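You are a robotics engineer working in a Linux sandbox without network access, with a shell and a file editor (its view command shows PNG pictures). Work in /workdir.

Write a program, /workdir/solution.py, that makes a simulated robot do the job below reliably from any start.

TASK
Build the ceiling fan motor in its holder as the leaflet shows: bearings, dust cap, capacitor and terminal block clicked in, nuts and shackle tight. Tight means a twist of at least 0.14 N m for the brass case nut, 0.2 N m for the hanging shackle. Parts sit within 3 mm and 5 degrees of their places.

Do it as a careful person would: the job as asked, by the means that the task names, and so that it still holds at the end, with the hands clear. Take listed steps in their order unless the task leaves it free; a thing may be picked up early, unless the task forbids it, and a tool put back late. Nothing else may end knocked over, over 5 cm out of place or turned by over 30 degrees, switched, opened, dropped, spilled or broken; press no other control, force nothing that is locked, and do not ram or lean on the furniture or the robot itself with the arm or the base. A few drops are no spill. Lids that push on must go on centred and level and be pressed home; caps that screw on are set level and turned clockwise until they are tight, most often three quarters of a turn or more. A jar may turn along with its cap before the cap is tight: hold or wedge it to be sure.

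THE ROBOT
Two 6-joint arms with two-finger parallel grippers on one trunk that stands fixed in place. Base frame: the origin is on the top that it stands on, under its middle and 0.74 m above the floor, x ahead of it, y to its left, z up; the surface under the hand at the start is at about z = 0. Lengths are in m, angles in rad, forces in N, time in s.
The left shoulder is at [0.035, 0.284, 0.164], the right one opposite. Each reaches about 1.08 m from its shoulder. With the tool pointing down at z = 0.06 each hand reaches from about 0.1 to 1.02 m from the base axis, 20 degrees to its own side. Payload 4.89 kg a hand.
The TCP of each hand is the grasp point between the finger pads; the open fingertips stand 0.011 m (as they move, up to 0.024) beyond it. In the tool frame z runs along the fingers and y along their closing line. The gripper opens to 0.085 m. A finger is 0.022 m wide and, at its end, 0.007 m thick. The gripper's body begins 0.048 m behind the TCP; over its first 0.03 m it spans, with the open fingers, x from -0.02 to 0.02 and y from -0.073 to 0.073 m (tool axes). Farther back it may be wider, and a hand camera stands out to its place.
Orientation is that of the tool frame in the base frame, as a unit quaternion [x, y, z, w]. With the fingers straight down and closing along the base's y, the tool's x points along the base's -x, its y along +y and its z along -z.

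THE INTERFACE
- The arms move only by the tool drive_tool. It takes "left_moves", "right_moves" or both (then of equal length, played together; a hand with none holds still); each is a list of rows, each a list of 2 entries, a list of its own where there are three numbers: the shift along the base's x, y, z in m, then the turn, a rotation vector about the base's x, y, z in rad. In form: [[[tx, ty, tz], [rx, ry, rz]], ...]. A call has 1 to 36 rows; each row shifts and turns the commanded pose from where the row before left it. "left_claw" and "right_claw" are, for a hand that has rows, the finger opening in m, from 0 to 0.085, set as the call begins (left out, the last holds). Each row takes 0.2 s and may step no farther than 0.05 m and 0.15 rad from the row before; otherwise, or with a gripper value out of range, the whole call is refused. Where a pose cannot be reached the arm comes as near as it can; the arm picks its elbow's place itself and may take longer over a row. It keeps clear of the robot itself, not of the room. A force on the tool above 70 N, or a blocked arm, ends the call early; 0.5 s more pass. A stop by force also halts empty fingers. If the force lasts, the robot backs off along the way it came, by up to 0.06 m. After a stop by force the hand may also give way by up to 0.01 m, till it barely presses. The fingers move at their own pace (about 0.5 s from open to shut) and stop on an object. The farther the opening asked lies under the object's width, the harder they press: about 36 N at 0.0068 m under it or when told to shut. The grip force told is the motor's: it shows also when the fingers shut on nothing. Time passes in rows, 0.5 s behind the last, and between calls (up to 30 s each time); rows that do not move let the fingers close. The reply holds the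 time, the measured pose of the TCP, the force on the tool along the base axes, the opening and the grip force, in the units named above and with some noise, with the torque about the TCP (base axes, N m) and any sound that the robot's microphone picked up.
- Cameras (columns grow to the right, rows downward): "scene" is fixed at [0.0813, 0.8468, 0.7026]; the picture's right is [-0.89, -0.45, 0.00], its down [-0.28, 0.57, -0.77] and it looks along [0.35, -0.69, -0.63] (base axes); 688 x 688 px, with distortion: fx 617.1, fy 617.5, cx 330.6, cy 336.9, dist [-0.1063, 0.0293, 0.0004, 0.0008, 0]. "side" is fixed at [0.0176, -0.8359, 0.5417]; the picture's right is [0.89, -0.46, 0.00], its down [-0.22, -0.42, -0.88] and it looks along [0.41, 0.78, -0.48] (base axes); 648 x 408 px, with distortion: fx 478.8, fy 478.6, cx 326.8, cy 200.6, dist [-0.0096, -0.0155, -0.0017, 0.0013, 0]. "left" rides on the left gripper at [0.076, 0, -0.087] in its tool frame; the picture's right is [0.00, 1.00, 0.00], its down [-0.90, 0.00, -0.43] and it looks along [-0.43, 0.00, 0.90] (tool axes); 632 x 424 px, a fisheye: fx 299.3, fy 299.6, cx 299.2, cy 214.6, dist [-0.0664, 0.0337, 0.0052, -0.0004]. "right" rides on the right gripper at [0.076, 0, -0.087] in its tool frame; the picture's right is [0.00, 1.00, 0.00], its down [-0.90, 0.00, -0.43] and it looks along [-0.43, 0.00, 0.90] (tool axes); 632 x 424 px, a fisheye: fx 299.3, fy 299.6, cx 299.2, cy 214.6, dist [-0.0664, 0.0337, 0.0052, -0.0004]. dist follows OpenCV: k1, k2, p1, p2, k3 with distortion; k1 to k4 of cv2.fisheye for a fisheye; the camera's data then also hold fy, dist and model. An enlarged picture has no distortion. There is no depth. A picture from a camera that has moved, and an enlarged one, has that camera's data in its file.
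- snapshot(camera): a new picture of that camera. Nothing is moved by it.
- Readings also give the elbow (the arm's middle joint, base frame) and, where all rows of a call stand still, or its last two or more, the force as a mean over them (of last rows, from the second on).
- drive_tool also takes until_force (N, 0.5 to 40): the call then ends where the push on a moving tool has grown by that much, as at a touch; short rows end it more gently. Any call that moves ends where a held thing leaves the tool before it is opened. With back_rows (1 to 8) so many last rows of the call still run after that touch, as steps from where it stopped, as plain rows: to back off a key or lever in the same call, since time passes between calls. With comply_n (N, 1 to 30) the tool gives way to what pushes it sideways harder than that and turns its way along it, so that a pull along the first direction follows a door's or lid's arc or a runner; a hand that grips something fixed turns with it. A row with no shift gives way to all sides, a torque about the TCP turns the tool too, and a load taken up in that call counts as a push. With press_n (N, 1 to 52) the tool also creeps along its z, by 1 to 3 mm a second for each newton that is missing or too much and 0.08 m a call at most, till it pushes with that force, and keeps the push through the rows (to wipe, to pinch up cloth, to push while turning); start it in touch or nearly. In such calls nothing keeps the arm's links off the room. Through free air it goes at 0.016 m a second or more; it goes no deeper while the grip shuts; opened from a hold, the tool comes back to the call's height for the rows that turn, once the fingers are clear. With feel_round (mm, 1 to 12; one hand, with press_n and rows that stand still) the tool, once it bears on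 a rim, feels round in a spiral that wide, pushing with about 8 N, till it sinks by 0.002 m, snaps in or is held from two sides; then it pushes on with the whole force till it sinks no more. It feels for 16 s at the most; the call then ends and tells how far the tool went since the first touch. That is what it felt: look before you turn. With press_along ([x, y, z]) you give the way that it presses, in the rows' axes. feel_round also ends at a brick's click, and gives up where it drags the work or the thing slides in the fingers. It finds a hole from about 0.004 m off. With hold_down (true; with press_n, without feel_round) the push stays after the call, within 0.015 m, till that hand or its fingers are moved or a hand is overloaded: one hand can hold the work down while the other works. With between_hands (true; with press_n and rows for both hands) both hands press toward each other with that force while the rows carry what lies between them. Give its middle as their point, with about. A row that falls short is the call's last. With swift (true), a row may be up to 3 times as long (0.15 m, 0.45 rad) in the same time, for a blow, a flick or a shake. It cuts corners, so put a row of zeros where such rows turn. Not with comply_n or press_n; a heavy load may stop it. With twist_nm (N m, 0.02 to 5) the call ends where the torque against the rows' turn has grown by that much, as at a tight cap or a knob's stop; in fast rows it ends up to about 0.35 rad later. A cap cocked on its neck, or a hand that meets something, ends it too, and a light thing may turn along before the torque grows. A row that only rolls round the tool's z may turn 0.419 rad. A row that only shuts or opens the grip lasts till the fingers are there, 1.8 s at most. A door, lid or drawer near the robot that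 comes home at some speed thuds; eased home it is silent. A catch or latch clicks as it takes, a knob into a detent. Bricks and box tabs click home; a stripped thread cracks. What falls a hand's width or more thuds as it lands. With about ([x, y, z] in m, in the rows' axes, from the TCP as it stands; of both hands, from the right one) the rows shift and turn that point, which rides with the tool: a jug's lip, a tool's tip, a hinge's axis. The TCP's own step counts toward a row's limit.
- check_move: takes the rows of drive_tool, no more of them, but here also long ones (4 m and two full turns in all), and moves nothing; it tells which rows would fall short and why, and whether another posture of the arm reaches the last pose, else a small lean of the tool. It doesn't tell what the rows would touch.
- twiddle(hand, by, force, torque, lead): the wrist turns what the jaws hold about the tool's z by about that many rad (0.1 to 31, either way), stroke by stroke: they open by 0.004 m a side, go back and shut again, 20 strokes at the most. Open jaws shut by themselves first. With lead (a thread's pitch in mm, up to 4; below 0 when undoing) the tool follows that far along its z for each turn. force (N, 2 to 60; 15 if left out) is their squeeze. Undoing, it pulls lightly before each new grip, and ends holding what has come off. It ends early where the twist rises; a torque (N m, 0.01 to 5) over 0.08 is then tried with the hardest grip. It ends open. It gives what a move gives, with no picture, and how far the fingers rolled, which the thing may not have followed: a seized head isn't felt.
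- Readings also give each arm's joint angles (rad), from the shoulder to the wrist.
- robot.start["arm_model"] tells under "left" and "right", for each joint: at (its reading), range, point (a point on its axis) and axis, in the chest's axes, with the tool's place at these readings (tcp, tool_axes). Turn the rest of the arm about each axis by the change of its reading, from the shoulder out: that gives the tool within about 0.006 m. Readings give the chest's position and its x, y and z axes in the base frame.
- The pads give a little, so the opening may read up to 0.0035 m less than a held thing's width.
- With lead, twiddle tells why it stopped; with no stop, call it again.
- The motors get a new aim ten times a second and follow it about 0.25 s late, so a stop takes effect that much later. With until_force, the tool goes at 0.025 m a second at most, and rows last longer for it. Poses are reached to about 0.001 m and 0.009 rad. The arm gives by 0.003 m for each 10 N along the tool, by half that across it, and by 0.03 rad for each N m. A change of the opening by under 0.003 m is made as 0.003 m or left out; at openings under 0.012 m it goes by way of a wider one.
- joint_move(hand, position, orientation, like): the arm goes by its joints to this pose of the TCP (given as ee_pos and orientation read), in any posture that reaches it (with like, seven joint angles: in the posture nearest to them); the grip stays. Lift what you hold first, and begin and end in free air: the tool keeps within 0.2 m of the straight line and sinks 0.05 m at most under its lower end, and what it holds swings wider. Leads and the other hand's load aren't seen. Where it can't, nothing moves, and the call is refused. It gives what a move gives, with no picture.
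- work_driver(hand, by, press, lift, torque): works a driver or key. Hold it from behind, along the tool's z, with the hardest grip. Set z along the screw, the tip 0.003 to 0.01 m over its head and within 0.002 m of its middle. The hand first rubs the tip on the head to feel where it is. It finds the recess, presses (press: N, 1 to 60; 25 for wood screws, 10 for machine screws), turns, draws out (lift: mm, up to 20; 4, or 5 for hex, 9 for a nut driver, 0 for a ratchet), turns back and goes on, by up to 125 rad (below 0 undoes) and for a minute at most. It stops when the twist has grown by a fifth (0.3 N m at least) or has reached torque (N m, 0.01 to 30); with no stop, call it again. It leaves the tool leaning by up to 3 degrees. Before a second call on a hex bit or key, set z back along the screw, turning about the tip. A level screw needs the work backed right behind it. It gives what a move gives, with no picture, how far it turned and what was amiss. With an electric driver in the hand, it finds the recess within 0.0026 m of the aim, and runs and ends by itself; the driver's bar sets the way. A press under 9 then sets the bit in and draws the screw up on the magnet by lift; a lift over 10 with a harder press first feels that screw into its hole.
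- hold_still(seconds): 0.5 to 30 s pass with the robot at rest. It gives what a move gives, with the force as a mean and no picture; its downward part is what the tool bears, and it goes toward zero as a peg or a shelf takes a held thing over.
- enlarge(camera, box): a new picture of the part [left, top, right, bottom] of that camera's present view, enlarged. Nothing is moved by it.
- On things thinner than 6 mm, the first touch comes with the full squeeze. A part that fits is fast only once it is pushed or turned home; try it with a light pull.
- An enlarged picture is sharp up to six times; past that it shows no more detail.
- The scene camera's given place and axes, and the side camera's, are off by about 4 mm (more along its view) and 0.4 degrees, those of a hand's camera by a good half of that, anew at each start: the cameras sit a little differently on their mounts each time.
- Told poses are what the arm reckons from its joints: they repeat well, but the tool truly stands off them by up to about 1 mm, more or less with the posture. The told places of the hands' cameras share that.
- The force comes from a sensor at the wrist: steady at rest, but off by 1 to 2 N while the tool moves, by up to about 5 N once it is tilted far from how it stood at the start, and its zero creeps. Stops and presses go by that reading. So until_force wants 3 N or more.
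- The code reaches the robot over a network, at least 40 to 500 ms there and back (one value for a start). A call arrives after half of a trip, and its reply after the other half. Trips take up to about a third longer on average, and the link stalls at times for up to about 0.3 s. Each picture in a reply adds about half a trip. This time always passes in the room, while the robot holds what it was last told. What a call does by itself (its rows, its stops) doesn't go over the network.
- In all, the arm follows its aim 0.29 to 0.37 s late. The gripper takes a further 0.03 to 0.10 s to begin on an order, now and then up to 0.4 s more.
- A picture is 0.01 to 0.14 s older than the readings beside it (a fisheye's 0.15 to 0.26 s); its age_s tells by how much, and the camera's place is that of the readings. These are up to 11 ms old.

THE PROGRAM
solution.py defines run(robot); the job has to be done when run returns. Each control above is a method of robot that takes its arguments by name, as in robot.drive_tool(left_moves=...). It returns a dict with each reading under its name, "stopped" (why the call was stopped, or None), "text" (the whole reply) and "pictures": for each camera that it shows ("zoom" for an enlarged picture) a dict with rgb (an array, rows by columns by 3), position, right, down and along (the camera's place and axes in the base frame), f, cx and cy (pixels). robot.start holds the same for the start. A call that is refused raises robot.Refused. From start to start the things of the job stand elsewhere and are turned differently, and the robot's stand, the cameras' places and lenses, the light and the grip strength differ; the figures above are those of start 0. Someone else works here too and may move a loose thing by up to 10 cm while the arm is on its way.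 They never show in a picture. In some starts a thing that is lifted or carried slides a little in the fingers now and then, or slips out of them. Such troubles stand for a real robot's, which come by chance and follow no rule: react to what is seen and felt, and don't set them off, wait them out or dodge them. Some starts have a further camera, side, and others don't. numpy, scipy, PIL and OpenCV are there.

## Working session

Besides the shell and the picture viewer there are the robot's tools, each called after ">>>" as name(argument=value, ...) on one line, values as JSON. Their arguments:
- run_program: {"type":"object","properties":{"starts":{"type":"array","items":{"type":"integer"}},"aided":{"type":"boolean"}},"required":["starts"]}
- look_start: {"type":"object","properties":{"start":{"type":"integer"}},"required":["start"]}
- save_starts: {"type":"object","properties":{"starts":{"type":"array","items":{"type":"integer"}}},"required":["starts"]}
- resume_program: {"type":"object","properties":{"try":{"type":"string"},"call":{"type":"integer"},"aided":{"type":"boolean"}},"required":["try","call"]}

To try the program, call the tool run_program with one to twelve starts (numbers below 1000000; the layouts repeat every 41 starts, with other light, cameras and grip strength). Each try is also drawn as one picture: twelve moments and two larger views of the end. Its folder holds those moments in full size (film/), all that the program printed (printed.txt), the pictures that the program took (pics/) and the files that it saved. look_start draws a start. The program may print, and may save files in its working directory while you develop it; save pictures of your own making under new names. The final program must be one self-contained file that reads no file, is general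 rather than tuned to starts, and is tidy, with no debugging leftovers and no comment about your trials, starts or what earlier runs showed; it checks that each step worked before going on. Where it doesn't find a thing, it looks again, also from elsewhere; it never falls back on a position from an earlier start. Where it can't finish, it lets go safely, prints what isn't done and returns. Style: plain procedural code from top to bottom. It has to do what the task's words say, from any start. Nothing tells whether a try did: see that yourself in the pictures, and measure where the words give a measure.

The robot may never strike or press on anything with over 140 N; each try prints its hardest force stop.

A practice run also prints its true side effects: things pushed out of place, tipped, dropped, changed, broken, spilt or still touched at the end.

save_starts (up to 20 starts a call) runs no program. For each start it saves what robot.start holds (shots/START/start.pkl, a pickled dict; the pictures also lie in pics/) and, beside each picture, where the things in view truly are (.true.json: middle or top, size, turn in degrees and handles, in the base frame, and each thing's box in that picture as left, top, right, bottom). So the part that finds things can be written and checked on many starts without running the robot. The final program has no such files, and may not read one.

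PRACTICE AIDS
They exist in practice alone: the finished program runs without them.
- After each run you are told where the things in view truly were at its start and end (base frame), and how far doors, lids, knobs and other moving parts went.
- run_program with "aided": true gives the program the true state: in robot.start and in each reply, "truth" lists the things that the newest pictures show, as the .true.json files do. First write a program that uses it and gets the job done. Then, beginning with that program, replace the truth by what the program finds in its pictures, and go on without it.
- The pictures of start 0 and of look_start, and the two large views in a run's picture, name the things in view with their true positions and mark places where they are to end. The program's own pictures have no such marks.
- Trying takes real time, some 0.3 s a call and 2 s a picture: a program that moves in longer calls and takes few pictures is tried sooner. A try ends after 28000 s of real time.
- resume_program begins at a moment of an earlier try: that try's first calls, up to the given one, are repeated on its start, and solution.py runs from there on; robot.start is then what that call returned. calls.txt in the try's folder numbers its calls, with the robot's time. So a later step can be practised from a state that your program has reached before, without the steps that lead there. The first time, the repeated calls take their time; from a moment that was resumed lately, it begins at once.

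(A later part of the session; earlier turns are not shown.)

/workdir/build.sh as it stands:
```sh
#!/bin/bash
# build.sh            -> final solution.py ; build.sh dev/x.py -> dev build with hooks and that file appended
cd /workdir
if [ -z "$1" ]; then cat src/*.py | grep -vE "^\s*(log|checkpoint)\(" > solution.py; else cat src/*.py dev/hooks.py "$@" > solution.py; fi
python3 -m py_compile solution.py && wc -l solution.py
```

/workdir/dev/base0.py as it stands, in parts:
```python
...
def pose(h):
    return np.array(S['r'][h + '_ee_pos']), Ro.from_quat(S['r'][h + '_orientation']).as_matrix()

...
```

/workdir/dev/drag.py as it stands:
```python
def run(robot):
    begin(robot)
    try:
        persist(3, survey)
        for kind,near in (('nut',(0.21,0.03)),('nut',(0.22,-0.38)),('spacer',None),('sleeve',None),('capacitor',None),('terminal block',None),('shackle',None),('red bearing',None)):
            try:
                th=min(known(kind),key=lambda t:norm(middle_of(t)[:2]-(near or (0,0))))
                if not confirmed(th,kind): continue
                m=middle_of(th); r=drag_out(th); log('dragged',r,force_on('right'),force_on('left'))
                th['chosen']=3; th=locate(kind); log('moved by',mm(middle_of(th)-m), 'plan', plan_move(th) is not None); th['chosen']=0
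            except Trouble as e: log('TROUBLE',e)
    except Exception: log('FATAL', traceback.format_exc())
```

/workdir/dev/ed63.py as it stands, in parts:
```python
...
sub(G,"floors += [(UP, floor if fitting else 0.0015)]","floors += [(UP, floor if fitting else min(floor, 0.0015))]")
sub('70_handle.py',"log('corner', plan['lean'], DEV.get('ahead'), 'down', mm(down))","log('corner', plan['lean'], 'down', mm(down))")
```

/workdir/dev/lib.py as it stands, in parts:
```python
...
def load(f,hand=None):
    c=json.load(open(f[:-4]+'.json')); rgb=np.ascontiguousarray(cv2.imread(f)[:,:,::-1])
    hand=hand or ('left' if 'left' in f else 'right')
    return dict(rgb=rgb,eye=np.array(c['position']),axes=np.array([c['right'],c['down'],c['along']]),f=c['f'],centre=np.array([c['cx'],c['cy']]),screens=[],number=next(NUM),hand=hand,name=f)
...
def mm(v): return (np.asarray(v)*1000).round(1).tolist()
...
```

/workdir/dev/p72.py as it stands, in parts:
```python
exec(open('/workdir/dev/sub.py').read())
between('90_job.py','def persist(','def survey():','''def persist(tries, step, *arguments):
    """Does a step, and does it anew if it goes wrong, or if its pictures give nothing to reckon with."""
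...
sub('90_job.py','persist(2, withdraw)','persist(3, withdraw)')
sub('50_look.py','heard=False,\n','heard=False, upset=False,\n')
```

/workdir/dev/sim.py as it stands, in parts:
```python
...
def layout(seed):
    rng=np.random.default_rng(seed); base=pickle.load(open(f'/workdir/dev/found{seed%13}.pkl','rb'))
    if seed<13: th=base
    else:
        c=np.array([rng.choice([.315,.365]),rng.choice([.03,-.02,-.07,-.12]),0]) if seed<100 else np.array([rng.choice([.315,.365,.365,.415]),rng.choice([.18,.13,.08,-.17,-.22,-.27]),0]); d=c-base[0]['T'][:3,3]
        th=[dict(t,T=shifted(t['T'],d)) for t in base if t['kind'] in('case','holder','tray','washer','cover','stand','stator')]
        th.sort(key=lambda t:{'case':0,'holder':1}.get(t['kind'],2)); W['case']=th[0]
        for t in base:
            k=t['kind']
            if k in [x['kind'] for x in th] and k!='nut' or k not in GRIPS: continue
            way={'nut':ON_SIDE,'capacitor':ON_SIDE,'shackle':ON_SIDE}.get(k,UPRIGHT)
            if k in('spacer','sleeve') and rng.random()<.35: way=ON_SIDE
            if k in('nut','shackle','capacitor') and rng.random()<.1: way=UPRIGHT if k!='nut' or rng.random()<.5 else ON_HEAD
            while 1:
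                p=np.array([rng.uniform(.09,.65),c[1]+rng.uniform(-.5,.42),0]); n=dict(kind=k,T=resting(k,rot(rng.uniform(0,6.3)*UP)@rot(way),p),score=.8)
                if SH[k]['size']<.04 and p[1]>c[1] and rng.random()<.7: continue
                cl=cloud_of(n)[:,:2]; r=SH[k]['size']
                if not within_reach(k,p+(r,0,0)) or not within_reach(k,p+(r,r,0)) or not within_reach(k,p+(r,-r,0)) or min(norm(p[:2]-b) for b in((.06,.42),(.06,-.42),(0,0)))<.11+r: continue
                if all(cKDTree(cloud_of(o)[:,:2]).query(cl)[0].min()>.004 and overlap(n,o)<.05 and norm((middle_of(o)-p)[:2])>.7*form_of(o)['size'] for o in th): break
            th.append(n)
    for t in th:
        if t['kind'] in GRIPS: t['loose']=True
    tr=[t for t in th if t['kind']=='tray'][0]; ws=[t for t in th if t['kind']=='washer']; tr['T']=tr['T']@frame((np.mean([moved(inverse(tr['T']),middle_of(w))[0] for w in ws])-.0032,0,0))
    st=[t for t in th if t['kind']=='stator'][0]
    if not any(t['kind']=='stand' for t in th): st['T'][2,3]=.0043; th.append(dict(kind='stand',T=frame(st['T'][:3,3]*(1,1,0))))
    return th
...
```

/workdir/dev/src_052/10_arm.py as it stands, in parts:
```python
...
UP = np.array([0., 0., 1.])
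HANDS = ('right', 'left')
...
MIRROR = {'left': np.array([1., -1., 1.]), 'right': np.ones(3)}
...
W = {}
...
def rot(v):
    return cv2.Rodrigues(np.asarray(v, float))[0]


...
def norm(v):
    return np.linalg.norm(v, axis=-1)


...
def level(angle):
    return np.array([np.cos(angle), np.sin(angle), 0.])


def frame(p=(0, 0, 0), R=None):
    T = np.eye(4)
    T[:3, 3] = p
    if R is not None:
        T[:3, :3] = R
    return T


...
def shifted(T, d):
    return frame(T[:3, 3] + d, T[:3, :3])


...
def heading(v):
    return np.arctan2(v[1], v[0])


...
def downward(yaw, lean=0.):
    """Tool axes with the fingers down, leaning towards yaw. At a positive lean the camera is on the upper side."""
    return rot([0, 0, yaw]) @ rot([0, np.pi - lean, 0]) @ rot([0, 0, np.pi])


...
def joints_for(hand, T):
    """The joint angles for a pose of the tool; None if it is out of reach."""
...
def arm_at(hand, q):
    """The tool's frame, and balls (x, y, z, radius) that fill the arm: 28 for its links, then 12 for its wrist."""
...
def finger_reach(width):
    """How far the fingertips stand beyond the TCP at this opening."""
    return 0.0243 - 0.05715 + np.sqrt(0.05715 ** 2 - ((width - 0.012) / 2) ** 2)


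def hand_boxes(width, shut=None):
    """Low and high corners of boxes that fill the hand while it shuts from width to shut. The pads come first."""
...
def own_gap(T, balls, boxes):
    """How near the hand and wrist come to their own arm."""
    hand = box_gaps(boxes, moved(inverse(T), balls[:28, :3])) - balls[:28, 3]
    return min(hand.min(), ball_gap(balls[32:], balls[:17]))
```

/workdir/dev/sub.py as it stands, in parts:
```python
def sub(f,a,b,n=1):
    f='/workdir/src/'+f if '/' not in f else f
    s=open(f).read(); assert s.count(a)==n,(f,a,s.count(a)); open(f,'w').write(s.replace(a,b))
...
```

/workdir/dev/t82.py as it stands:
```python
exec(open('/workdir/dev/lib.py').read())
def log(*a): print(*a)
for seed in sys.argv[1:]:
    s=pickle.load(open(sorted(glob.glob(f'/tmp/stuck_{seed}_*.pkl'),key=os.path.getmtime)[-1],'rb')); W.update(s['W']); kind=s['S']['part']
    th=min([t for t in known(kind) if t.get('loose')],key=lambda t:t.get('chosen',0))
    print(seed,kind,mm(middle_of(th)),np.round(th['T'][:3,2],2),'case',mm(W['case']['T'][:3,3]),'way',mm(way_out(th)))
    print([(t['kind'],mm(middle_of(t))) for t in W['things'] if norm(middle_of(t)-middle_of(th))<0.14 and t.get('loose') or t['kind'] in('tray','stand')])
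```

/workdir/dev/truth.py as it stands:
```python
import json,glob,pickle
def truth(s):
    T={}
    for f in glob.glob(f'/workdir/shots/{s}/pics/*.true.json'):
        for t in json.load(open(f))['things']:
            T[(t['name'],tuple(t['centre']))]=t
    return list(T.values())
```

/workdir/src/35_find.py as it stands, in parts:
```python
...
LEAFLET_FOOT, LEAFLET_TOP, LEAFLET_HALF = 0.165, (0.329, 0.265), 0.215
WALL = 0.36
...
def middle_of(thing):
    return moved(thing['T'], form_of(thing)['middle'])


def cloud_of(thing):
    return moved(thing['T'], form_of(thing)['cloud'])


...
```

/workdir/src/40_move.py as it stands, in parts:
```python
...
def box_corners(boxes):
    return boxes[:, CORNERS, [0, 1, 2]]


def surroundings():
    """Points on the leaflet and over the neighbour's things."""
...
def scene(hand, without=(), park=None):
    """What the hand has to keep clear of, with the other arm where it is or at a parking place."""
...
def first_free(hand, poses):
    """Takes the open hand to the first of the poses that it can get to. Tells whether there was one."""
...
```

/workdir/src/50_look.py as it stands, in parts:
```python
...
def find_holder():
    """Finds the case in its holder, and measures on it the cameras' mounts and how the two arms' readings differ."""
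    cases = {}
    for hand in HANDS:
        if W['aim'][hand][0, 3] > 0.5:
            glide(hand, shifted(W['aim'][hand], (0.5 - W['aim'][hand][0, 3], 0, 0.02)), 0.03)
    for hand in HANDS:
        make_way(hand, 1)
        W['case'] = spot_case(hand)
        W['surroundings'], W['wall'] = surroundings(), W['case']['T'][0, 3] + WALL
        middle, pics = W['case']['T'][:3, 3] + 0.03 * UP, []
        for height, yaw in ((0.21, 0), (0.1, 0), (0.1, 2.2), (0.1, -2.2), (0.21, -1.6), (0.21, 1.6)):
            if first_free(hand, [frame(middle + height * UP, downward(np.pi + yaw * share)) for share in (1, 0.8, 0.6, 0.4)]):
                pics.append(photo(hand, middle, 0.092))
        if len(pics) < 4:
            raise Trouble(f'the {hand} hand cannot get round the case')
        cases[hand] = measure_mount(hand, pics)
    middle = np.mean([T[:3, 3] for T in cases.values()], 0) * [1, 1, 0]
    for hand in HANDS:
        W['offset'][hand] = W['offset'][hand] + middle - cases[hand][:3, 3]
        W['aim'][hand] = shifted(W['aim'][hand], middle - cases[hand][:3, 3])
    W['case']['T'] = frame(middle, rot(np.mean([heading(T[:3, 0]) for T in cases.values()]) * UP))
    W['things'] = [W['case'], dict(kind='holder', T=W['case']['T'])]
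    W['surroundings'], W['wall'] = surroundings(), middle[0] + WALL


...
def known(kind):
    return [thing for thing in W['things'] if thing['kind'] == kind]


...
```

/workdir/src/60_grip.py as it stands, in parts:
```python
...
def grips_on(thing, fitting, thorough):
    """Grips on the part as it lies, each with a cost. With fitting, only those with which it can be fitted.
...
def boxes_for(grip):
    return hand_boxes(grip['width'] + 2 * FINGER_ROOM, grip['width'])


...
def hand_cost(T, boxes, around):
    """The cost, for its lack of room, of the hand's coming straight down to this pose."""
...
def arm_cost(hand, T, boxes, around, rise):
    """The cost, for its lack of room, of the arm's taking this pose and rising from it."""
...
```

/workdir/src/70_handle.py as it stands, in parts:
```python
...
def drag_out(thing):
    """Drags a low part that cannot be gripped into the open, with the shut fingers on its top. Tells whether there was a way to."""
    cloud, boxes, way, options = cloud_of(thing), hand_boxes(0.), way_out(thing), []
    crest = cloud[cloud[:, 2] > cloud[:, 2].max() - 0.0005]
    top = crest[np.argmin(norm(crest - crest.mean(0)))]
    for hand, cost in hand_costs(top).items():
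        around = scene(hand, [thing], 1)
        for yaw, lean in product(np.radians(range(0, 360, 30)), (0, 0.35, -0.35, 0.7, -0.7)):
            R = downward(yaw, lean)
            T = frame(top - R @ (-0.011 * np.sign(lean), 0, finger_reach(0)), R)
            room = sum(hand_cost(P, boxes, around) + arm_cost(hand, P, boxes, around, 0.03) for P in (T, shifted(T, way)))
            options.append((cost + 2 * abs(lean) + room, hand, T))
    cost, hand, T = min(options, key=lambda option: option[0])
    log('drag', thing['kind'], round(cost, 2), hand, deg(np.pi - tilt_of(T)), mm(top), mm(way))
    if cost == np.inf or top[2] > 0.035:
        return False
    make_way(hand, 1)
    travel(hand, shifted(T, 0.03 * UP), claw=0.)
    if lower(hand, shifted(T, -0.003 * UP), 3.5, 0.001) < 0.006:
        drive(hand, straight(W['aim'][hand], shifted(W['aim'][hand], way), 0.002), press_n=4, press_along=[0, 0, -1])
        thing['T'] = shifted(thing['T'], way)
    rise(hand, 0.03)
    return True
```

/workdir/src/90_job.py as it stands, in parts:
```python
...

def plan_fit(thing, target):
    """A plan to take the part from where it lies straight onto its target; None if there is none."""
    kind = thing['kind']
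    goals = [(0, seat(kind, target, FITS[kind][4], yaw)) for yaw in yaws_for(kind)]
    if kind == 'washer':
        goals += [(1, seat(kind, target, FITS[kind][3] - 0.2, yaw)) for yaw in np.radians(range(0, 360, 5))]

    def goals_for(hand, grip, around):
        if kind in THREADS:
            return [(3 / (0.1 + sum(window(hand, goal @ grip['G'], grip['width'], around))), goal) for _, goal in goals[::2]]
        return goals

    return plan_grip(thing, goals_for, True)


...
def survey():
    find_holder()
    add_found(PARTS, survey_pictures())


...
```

```bash
cd /workdir && cat > dev/t84.py <<'E'
exec(open('/workdir/dev/lib.py').read())
s=pickle.load(open('/tmp/stuck_106_12.pkl','rb')); W.update(s['W'])
W['things']=[t for t in W['things'] if not t.get('loose') and t['kind'] not in('tray','stand')]
for x,y in product((.315,.365),(.13,.08,.03,-.02,-.07,-.12,-.17,-.22,-.27)):
    d=np.array([x,y,0])-W['case']['T'][:3,3]
    for t in W['things']: t['T']=shifted(t['T'],d)
    W['case']=known('case')[0]; W['surroundings']=surroundings(); W['wall']=x+WALL
    ar={(h,p):scene(h,[],p) for h in HANDS for p in range(3)}
    row=''
    for yaw in range(0,360,15):
        v=level(np.radians(yaw)); c={}
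        for (h,p),a in ar.items():
            for lean in (0.52,-0.52,0.7,-0.7):
                T=frame(np.array([x,y,.125])+0.036*v,downward(heading(-v*np.sign(lean)),lean))
                c[h]=min(c.get(h,np.inf),arm_cost(h,T,hand_boxes(.04),a,0.09))
        row+={(1,1):'B',(1,0):'R',(0,1):'l',(0,0):'.'}[int(c['right']<1),int(c['left']<1)]
    print(x,y,row)
E
python3 dev/t84.py; ./build.sh dev/go2.py dev/drag.py
```

```text
0.315 0.13 BBBBBBllBRBBBBBBBBBBBBBB
0.315 0.08 BBBBBBBBBBBBBBBBBBBBBBBB
0.315 0.03 BBBBBBBBBBBBBBBBBBBBBBBB
0.315 -0.02 BBBBBBBBBBBBBBBBBBBBBBBB
0.315 -0.07 BBBBBBBBBBBBBBBBBBBBBBBB
0.315 -0.12 BBBBBBBBBBBBBBBlBBBBBBBB
0.315 -0.17 BBBBBBBBBBBBBlll.RRRBBBB
0.315 -0.22 BBBBBBBBBBBBl....RRRBBBB
0.315 -0.27 BBBBBBBBBBBl......RRRRRB
0.365 0.13 BBBBBBBBBBBBBBBBBBBBBBBB
0.365 0.08 BBBBBBBBBBBBBBBBBBBBBBBB
0.365 0.03 BBBBBBBBBBBBBBBBBBBBBBBB
0.365 -0.02 BBBBBBBBBBBBBBBBBBBBBBBB
0.365 -0.07 BBBBBBBBBBBBBBBBBBBBBBBB
0.365 -0.12 BBBBBBBBBBBBBBBBBBBBBBBB
0.365 -0.17 BBBBBBBBBBBBBBBRRRRBBBBB
0.365 -0.22 BBBBBBBBBBBBBl..RRRRRRBB
0.365 -0.27 BBBBBBBBBBBB....RRRRRRRR
2745 solution.py
```

>>> run_program(starts=[20])

```text
start 20: the program ran to its end; ended at 592 s after 193 calls; force stops 0; side effects: none; picture: runs/055_start20/film.png
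truly, at the start (base frame, m): bright rotor ring middle [0.531, 0.452, 0.01], turned -58.0 degrees; rewound stator middle [0.087, -0.124, 0.078], turned -1.0 degrees; brass spacer middle [0.449, 0.058, 0.007], turned -3.0 degrees; small copper-brown cover middle [0.39, 0.23, 0.019], turned -90.0 degrees; case washer middle [0.398, -0.27, 0.021], turned -90.0 degrees; case washer middle [0.398, -0.316, 0.021], turned -90.0 degrees; case washer middle [0.398, -0.362, 0.021], turned -90.0 degrees; blue carrier plate middle [0.07, 0.218, 0.014], turned -125.0 degrees; black rubber sleeve middle [0.349, -0.424, 0.014], turned 156.0 degrees; copper-brown canopy middle [0.231, 0.201, 0.034], turned -130.0 degrees; red-sealed bearing middle [0.28, -0.215, 0.005], turned 11.0 degrees; brass case nut middle [0.211, 0.03, 0.01], turned -64.0 degrees; brass case nut middle [0.536, -0.263, 0.021], turned 31.0 degrees; brass case nut middle [0.22, -0.381, 0.01], turned 120.0 degrees; blue-sealed bearing middle [0.529, -0.247, 0.006], turned 101.0 degrees; steel dust cap middle [0.203, -0.281, 0.006], turned -79.0 degrees
truly, at the end (base frame, m): bright rotor ring middle [0.531, 0.452, 0.01], turned -58.0 degrees; rewound stator middle [0.087, -0.124, 0.078], turned -1.0 degrees; brass spacer middle [0.441, 0.09, 0.007], turned -3.0 degrees; small copper-brown cover middle [0.39, 0.23, 0.019], turned -90.0 degrees; case washer middle [0.398, -0.27, 0.021], turned -90.0 degrees; case washer middle [0.398, -0.316, 0.021], turned -90.0 degrees; case washer middle [0.398, -0.362, 0.021], turned -90.0 degrees; blue carrier plate middle [0.07, 0.218, 0.014], turned -125.0 degrees; black rubber sleeve middle [0.294, -0.414, 0.014], turned 148.0 degrees; copper-brown canopy middle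 [0.231, 0.201, 0.034], turned -130.0 degrees; red-sealed bearing middle [0.262, -0.184, 0.005], turned 11.0 degrees; brass case nut middle [0.194, 0.027, 0.01], turned -159.0 degrees; brass case nut middle [0.536, -0.263, 0.021], turned 31.0 degrees; brass case nut middle [0.216, -0.386, 0.01], turned -150.0 degrees; blue-sealed bearing middle [0.529, -0.247, 0.006], turned 101.0 degrees; steel dust cap middle [0.203, -0.281, 0.006], turned -79.0 degrees
```

```bash
cd /workdir && grep -v "checkpoint\|things" runs/055_start20/log.txt | cut -c1-200 | tail -56
```

```text
[56 160s] inspect nut -> nut p023 0.74 [210.6, 30.2, 9.8] moved 0.6 tilt 90.0 
[56 160s] drag nut 0.45 left 0.0 [207.5, 36.7, 19.6] [-35.0, 0.0, 0.0]
[61 194s]    drive_tool {'press_n': 4, 'press_along': [0, 0, -1]} -> [] [174.1, 36.4, 42.8] F [0.4, -0.4, 2.0] M [0.01, 0.1, 0.0] w 0.0
[62 195s] dragged True [ 0.5 -0.2 -0.3] [ 0.   0.3 -0.5]
[66 203s] inspect nut -> NOT THERE p025 0.74 [175.6, 30.2, 9.8] moved 0.0 tilt 90.0 
[68 209s] found near nut 0.73 [192.7, 27.4, 9.8]
[72 216s] inspect nut -> spacer p028 0.79 [448.6, 58.4, 7.0] moved 6.9 tilt 0.0 
[76 223s] inspect nut -> nut p030 0.69 [193.2, 26.6, 9.8] moved 1.0 tilt 90.0 
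[76 223s] moved by [-17.3, -3.6, -0.0] plan True
[81 238s] inspect nut -> nut p032 0.76 [220.3, -380.1, 9.8] moved 0.8 tilt 90.0 
[81 238s] drag nut 1.73 right 40.1 [224.0, -386.2, 19.6] [-24.7, -24.7, 0.0]
[86 262s]    drive_tool {'press_n': 4, 'press_along': [0, 0, -1]} -> [] [206.4, -411.0, 35.9] F [0.0, -0.8, 0.2] M [0.04, -0.14, -0.06] w 0.0
[87 263s] dragged True [-0.4 -1.8 -0.6] [ 0.6 -0.3 -0.1]
[91 268s] inspect nut -> NOT THERE p034 0.76 [195.5, -404.8, 9.8] moved 0.0 tilt 90.0 
[93 272s] found near nut 0.7 [214.9, -385.6, 9.7]
[97 281s] inspect nut -> spacer p037 0.86 [448.2, 58.3, 7.0] moved 7.0 tilt 0.0 
[101 292s] inspect nut -> nut p039 0.74 [215.7, -386.1, 9.8] moved 0.9 tilt 90.0 
[101 292s] moved by [-4.6, -6.0, 0.0] plan True
[105 302s] inspect spacer -> spacer p041 0.85 [448.3, 58.4, 7.0] moved 0.1 tilt 0.0 
[105 302s] drag spacer 0.45 left 0.0 [440.1, 57.2, 14.0] [-9.1, 33.8, 0.0]
[110 337s]    drive_tool {'press_n': 4, 'press_along': [0, 0, -1]} -> [] [431.6, 90.2, 37.9] F [0.7, -1.4, 3.6] M [-0.03, 0.06, -0.02] w 0.0
[111 339s] dragged True [ 1.1 -0.2 -0.1] [ 0.8  0.1 -0.2]
[115 343s] inspect spacer -> spacer p043 0.84 [440.6, 89.7, 7.0] moved 2.8 tilt 0.0 
[115 343s] moved by [-7.8, 31.4, -0.0] plan True
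[120 358s] inspect sleeve -> sleeve p045 0.88 [349.1, -423.6, 13.5] moved 0.6 tilt 0.0 
[120 358s] drag sleeve 0.66 right 0.0 [349.2, -417.9, 27.0] [-0.0, -35.0, 0.0]
[125 384s]    drive_tool {'press_n': 4, 'press_along': [0, 0, -1]} -> [] [350.9, -452.3, 26.6] F [0.2, 0.3, 0.0] M [-0.05, 0.04, 0.02] w 0.0
[126 385s] dragged True [ 0.3 -0.5 -0.7] [1.  0.  0.3]
[130 391s] inspect sleeve -> NOT THERE p047 0.88 [349.1, -458.6, 13.5] moved 0.0 tilt 0.0 
[132 398s] found near sleeve 0.72 [293.3, -413.2, 13.4]
[136 405s] inspect sleeve -> sleeve p050 0.82 [293.5, -413.5, 13.5] moved 0.5 tilt 0.0 
[136 405s] moved by [-55.6, 10.1, -0.0] plan True
[141 420s] inspect capacitor -> capacitor p052 0.75 [390.4, 426.0, 12.6] moved 3.3 tilt 90.0 
[141 420s] drag capacitor 0.36 left 0.0 [389.6, 424.1, 25.1] [-17.5, -30.3, 0.0]
[146 442s]    drive_tool {'press_n': 4, 'press_along': [0, 0, -1]} -> [] [372.6, 394.0, 48.3] F [0.9, 1.5, 3.2] M [-0.05, 0.01, -0.01] w 0.0
[147 444s] dragged True [ 0.9  0.1 -0.1] [ 0.1  0.  -0.6]
[151 450s] inspect capacitor -> capacitor p054 0.87 [370.9, 397.8, 12.6] moved 2.9 tilt 90.0 
[151 450s] moved by [-19.5, -28.3, -0.0] plan True
[156 463s] inspect terminal block -> terminal block p056 0.7 [68.0, -278.1, 9.1] moved 1.2 tilt 8.1 
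[156 463s] drag terminal block 2.86 right 40.1 [65.7, -282.0, 18.2] [-24.7, -24.7, 0.0]
[161 492s]    drive_tool {'press_n': 4, 'press_along': [0, 0, -1]} -> ["right hand out of reach, approached as far as the arm can: row 18 (row 18: the arm would meet the robot's body; short by 0.002 m
[162 493s] dragged True [-2.   1.2 -0.2] [0.8 0.2 0.3]
[167 505s] inspect terminal block -> terminal block p058 0.71 [42.5, -301.4, 7.5] moved 2.3 tilt 5.9 
[167 505s] moved by [-25.5, -23.3, -1.6] plan True
[171 513s] inspect shackle -> shackle p060 0.58 [284.9, -346.1, 13.3] moved 0.7 tilt 90.0 
[171 513s] drag shackle 1.12 right 20.1 [274.5, -337.4, 26.3] [-33.8, 9.1, 0.0]
[175 541s]    drive_tool {'press_n': 4, 'press_along': [0, 0, -1]} -> [] [241.4, -329.4, 49.7] F [1.5, -0.3, 2.5] M [-0.04, -0.12, 0.05] w 0.0
[176 542s] dragged True [-0.7  0.2 -0.9] [0.7 0.3 0.2]
[181 557s] inspect shackle -> shackle p062 0.6 [253.5, -336.9, 13.3] moved 2.5 tilt 90.0 
[181 557s] moved by [-31.3, 9.2, -0.0] plan True
[185 566s] inspect red bearing -> red bearing p064 0.9 [279.1, -214.5, 5.0] moved 0.7 tilt 0.0 
[185 566s] drag red bearing 0.53 right 0.0 [285.3, -211.9, 10.0] [-17.5, 30.3, 0.0]
[188 585s]    drive_tool {'press_n': 4, 'press_along': [0, 0, -1]} -> [] [267.8, -181.0, 33.6] F [1.2, -1.1, 3.1] M [-0.07, 0.06, 0.02] w 0.0
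[189 587s] dragged True [ 0.2  0.6 -0.2] [1.  0.2 0.2]
[193 592s] inspect red bearing -> red bearing p066 0.94 [261.9, -184.0, 5.0] moved 0.3 tilt 0.0 
[193 592s] moved by [-17.2, 30.5, 0.0] plan True
```

```bash
cd /workdir && cat > /tmp/e3.py <<'E'
exec(open('/workdir/dev/sub.py').read())
sub('90_job.py','''def plan_fit(thing, target):''','''def pocket_in_reach(plate, side, arounds):
    """Tells whether an arm can lean in to the pocket on this side of the carrier plate, with the plate at this pose."""
    out = side * plate[:3, 0]
    poses = [frame(plate[:3, 3] + 0.03 * UP + 0.036 * out, downward(heading(-lean * out), lean)) for lean in (0.6, -0.6)]
    return any(arm_cost(hand, T, hand_boxes(0.04), arounds[hand], 0.09) < 0.3 for hand, T in product(HANDS, poses))


def plan_fit(thing, target):''')
sub('90_job.py','''range(0, 360, 5))]
''','''range(0, 360, 5))]
    if kind == 'carrier plate':
        arounds = {hand: scene(hand, [thing], 0) for hand in HANDS}
        goals = [(sum(3 * (not pocket_in_reach(goal, side, arounds)) for side in (1, -1)), goal) for _, goal in goals]
''')
sub('50_look.py','''        for height, yaw in ((0.21, 0), (0.1, 0), (0.1, 2.2), (0.1, -2.2), (0.21, -1.6), (0.21, 1.6)):
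            if first_free(hand, [frame(middle + height * UP, downward(np.pi + yaw * share)) for share in (1, 0.8, 0.6, 0.4)]):
''','''        for height, yaw in ((0.21, 0), (0.1, 0), (0.1, 2.2), (0.1, -2.2), (0.21, -1.6), (0.21, 1.6)):
            if first_free(hand, [frame(middle + height * UP + aside * MIRROR[hand], downward(np.pi + yaw * share))
                                 for aside in np.outer((0, 0.04), (1, -1, 0)) for share in (1, 0.8, 0.6, 0.4)]):
''')
E
python3 /tmp/e3.py; cat /tmp/sim1.txt | grep -v "^A step" | tail -n 3 | cut -c1-250; sed -i 's/rng.choice(\[.18,.13,.08,-.17,-.22,-.27\]),0\])/rng.choice([.18,.13,.08,-.17,-.22,-.27]),0]) if seed<200 else np.array([rng.choice([.315,.365]),rng.choice([-.17,-.22,-.22]),0])/' dev/sim.py; (N=260 python3 dev/sim.py 200-205 2>&1 | grep -v "is fitted\|^A step" > /tmp/sim2.txt &) ; N=260 python3 dev/sim.py 106 108 117 206-208 2>&1 | grep -v "is fitted\|^A step"; sleep 20; cat /tmp/sim2.txt
```

```text
122 [415.0, -220.0] 41s/7 rrrrrrrrlrrrrrrrrlr mv:nut,sha 
123 [315.0, -220.0] 45s/8 rrrrrrrrllrrrrrrrr mv:nut,ter DRAG ('shackle', np.float32(inf), 'right') | !shackle:the fingers have no room at the shackle | DRAG ('shackle', np.float32(inf), 'right') | !shackle:the fingers have no room at the shackle | DR
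124 [415.0, -220.0] 35s/5 rrrrrrrrlrrrrrrrrlr mv:nut,ter,sha 
106 [365.0, -270.0] 45s/6 rrrrrrrrlrrrrrrrrrr mv:nut,sle,cap,sha 
108 [315.0, -270.0] 35s/4 rrrrrrrrlrrrrrrrrrr mv:red,nut,ter 
117 [315.0, -270.0] 40s/7 rrrrrrrrlrrrrrrrrrr mv:red,spa,nut,sha 
206 [365.0, -220.0] 42s/6 rlrrrrrrlrrrrrrrrrr mv:red,nut,cap,sle,sha 
207 [315.0, -170.0] 40s/9 rrrrrrrrrrrrllrrrlr mv:red,nut,cap,sha 
208 [365.0, -220.0] 43s/7 rlrrrrrrlrrlrrrrrlr mv:red,spa,nut,cap,sle,sha 
```

```bash
cd /workdir && sleep 25; cat /tmp/sim2.txt; python3 dev/t82.py 123
```

```text
200 [315.0, -220.0] 50s/8 rlrrrrrrllrrrrrrrrr mv:nut,blu,ter,cap,sha 
201 [315.0, -220.0] 47s/12 rlrrrrrrlrrrrrrrrlr mv:nut,cap,sha 
202 [315.0, -220.0] 56s/10 rlrrrrrrlrrrrrrllr mv:red,nut,nut,can,ter,cap,sha DRAG ('nut', inf, 'right') | !nut:the fingers have no room at the nut | DRAG ('nut', inf, 'right') | !nut:the fingers have no room at the nut | DRAG ('nut', inf, 'right') | !nut:the fingers have no room at the nut | DRAG ('nut', inf, 'right') | !nut:the finger
203 [315.0, -220.0] 62s/13 rrrrrrrrlrrrrrlrrr mv:car,nut,cap,sha DRAG ('nut', inf, 'right') | !nut:the fingers have no room at the nut | DRAG ('nut', inf, 'right') | !nut:the fingers have no room at the nut | DRAG ('nut', inf, 'right') | !nut:the fingers have no room at the nut | DRAG ('nut', inf, 'right') | !nut:the finger
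204 [365.0, -220.0] 37s/7 rrrllrrrlrrrrrrrrlr mv:nut,cap,sha 
205 [365.0, -220.0] 36s/6 rrrrrrrrlrrrrrrrrrr mv:nut,sha 
123 shackle [218.5, -331.9, 13.3] [-0.97  0.25  0.  ] case [315.0, -220.0, 0.0] way [-17.5, -30.3, 0.0]
[('tray', [344.6, -568.7, 10.2]), ('shackle', [218.5, -331.9, 13.3]), ('stand', [400.8, -378.5, 8.0])]
```

```bash
cd /workdir && python3 dev/t82.py 202 203; cat > dev/t85.py <<'E'
exec(open('/workdir/dev/lib.py').read())
def log(*a): print(*a)
for seed in sys.argv[1:]:
    s=pickle.load(open(sorted(glob.glob(f'/tmp/stuck_{seed}_*.pkl'),key=os.path.getmtime)[-1],'rb')); W.update(s['W']); kind=s['S']['part']
    th=min([t for t in known(kind) if t.get('loose')],key=lambda t:t.get('chosen',0))
    rows=[]
    for hand in HANDS:
        around=scene(hand,[th],1)
        for g in grips_on(th,False,True):
            T=g['T']@g['G']; b=boxes_for(g); h=hand_cost(T,b,around)
            if h<np.inf:
                q=joints_for(hand,T)
                rows.append((round(float(h),2),hand[0],g['lean'],np.round(T[:3,2],1).tolist(),round(float(arm_cost(hand,T,b,around,0.03)),2),None if q is None else (np.round(q,1).tolist(),mm(own_gap(T,arm_at(hand,q)[1],b)))))
    print(seed,len(rows))
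    for r in sorted(rows,key=lambda r:(r[4],r[0]))[:8]: print('  ',r)
E
python3 dev/t85.py 123 202 203 | cut -c1-200
```

```text
202 nut [649.8, -453.4, 9.8] [-0.15  0.99  0.  ] case [315.0, -220.0, 0.0] way [-17.5, -30.3, 0.0]
[('tray', [377.5, -554.4, 12.2]), ('stand', [392.0, -399.1, 7.2]), ('canopy', [558.6, -524.6, 34.0]), ('blue bearing', [562.6, -453.0, 5.5]), ('terminal block', [631.0, -544.2, 8.6]), ('nut', [649.8, -453.4, 9.8])]
203 nut [618.8, -443.5, 9.8] [0.03 1.   0.  ] case [315.0, -220.0, 0.0] way [9.1, -33.8, 0.0]
[('tray', [383.2, -553.9, 10.6]), ('blue bearing', [507.1, -466.9, 5.5]), ('nut', [618.8, -443.5, 9.8]), ('stand', [393.6, -402.6, 8.0])]
123 502
   (0.15, 'r', 50, [0.6, -0.2, -0.8], inf, None)
   (0.15, 'r', 50, [0.6, -0.2, -0.8], inf, None)
   (0.15, 'r', 60, [0.5, -0.1, -0.9], inf, None)
   (0.15, 'r', 70, [0.3, -0.1, -0.9], inf, None)
   (0.15, 'r', -70, [0.3, -0.1, -0.9], inf, None)
   (0.15, 'r', -60, [0.5, -0.1, -0.9], inf, None)
   (0.15, 'r', -50, [0.6, -0.2, -0.8], inf, None)
   (0.15, 'r', -50, [0.6, -0.2, -0.8], inf, None)
202 0
203 0
```

```bash
cd /workdir && cat > dev/t86.py <<'E'
exec(open('/workdir/dev/lib.py').read())
seen={}
for d in sorted(glob.glob('/workdir/runs/04[89]_start*')+glob.glob('/workdir/runs/05[0-3]_start*')):
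    f=glob.glob(d+'/state_*survey.pkl')
    if f: seen[int(d.split('start')[-1])%41]=f[0]
print(sorted(seen))
rows=[]
for k,f in seen.items():
    w=pickle.load(open(f,'rb'))['W']; c=w['case']['T'][:3,3]
    for t in w['things']:
        if t.get('loose') and t['kind']!='washer':
            cl=cloud_of(t)-c
            if cl[:,0].max()>0.15: rows.append((mm(abs(cl[:,1]).min()-LEAFLET_HALF),k,t['kind'],mm(middle_of(t)-c),mm(WALL-cl[:,0].max())))
for r in sorted(rows)[:14]: print(r)
print(sorted(r[4] for r in rows)[:10])
E
python3 dev/t86.py
```

```text
[0, 1, 2, 3, 4, 5, 6, 7, 8, 9, 10, 11, 12, 13, 14, 15, 16, 17, 18, 20, 21, 22, 23, 24, 25, 26, 27, 28, 29, 30, 31]
(-147.6, 15, 'nut', [142.2, -81.7, 9.8], 208.1)
(-95.5, 20, 'cover', [74.6, 199.5, 18.1], 205.3)
(-95.4, 0, 'cover', [73.6, 199.5, 18.3], 206.4)
(-95.2, 7, 'cover', [74.2, 199.7, 18.3], 205.9)
(-94.9, 6, 'cover', [74.8, 200.1, 18.3], 205.3)
(-94.9, 16, 'cover', [74.9, 199.9, 18.4], 205.2)
(-94.8, 9, 'cover', [74.7, 200.1, 18.3], 205.4)
(-94.2, 21, 'cover', [74.9, 200.7, 18.1], 205.2)
(-3.4, 29, 'capacitor', [186.9, 224.4, 12.6], 151.6)
(29.6, 10, 'blue bearing', [253.9, -262.0, 5.5], 88.6)
(31.3, 28, 'rotor ring', [234.3, 306.2, 9.8], 65.7)
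(32.3, 31, 'shackle', [163.3, -276.4, 13.3], 171.8)
(33.8, 13, 'spacer', [146.1, -258.5, 10.7], 201.7)
(36.4, 8, 'terminal block', [207.3, -259.0, 8.7], 137.8)
[29.0, 34.7, 38.1, 45.0, 50.5, 54.8, 64.8, 65.7, 65.9, 67.4]
```

```bash
cd /workdir && cat > /tmp/e4.py <<'E'
exec(open('/workdir/dev/sub.py').read())
sub('70_handle.py','''    top = crest[np.argmin(norm(crest - crest.mean(0)))]
''','''    top = crest[np.argmin(norm(crest - crest.mean(0)))]
    leans = [np.zeros(3)] + [lean * level(side * np.pi / 2) for lean in (0.35, 0.7, 0.95) for side in range(4)]
''')
sub('70_handle.py','''        for yaw, lean in product(np.radians(range(0, 360, 30)), (0, 0.35, -0.35, 0.7, -0.7)):
            R = downward(yaw, lean)
            T = frame(top - R @ (-0.011 * np.sign(lean), 0, finger_reach(0)), R)
''','''        for yaw, lean in product(np.radians(range(0, 360, 30)), leans):
            R = downward(yaw) @ rot(lean)
            tips = box_corners(boxes[:2]).reshape(-1, 3) @ R.T
            T = frame(top - tips[tips[:, 2] < tips[:, 2].min() + 0.001].mean(0), R)
''')
sub('70_handle.py','cost + 2 * abs(lean) + room','cost + 2 * norm(lean) + room')
E
python3 /tmp/e4.py; cat > dev/t87.py <<'E'
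exec(open('/workdir/dev/lib.py').read())
def log(*a): print(*a)
class Stop(Exception): pass
def make_way(*a): raise Stop
for seed in sys.argv[1:]:
    s=pickle.load(open(sorted(glob.glob(f'/tmp/stuck_{seed}_*.pkl'),key=os.path.getmtime)[-1],'rb')); W.update(s['W']); kind=s['S']['part']
    th=min([t for t in known(kind) if t.get('loose')],key=lambda t:t.get('chosen',0)); t=time.time()
    try: drag_out(th)
    except Stop: pass
    print(seed,round(time.time()-t,1))
E
python3 dev/t87.py 18 24 112 202 203 123
```

```text
drag nut inf right 0.0 [563.1, 201.4, 19.6] [9.1, 33.8, 0.0]
18 1.1
drag nut inf right 0.0 [548.3, -239.4, 28.0] [-0.0, -35.0, 0.0]
24 1.1
drag nut 2.37 left 54.4 [638.5, 416.9, 19.6] [-9.1, 33.8, 0.0]
112 0.6
drag nut inf right 0.0 [648.8, -446.3, 19.6] [-17.5, -30.3, 0.0]
202 0.6
drag nut inf right 0.0 [619.0, -436.4, 19.6] [9.1, -33.8, 0.0]
203 0.6
drag shackle 3.76 right 54.4 [209.1, -322.3, 26.3] [-17.5, -30.3, 0.0]
123 1.0
```

```bash
cd /workdir && pkill -f dev/sim.py; N=200 python3 dev/sim.py 0 | grep -v "is fitted"; ./build.sh dev/go2.py && cp -r src dev/src_056
```

```text
0 [365.0, 29.3] 40s/8 rlrrlrrrrrrrrlrlrlr mv:red,nut,ter,sha 
2746 solution.py
```

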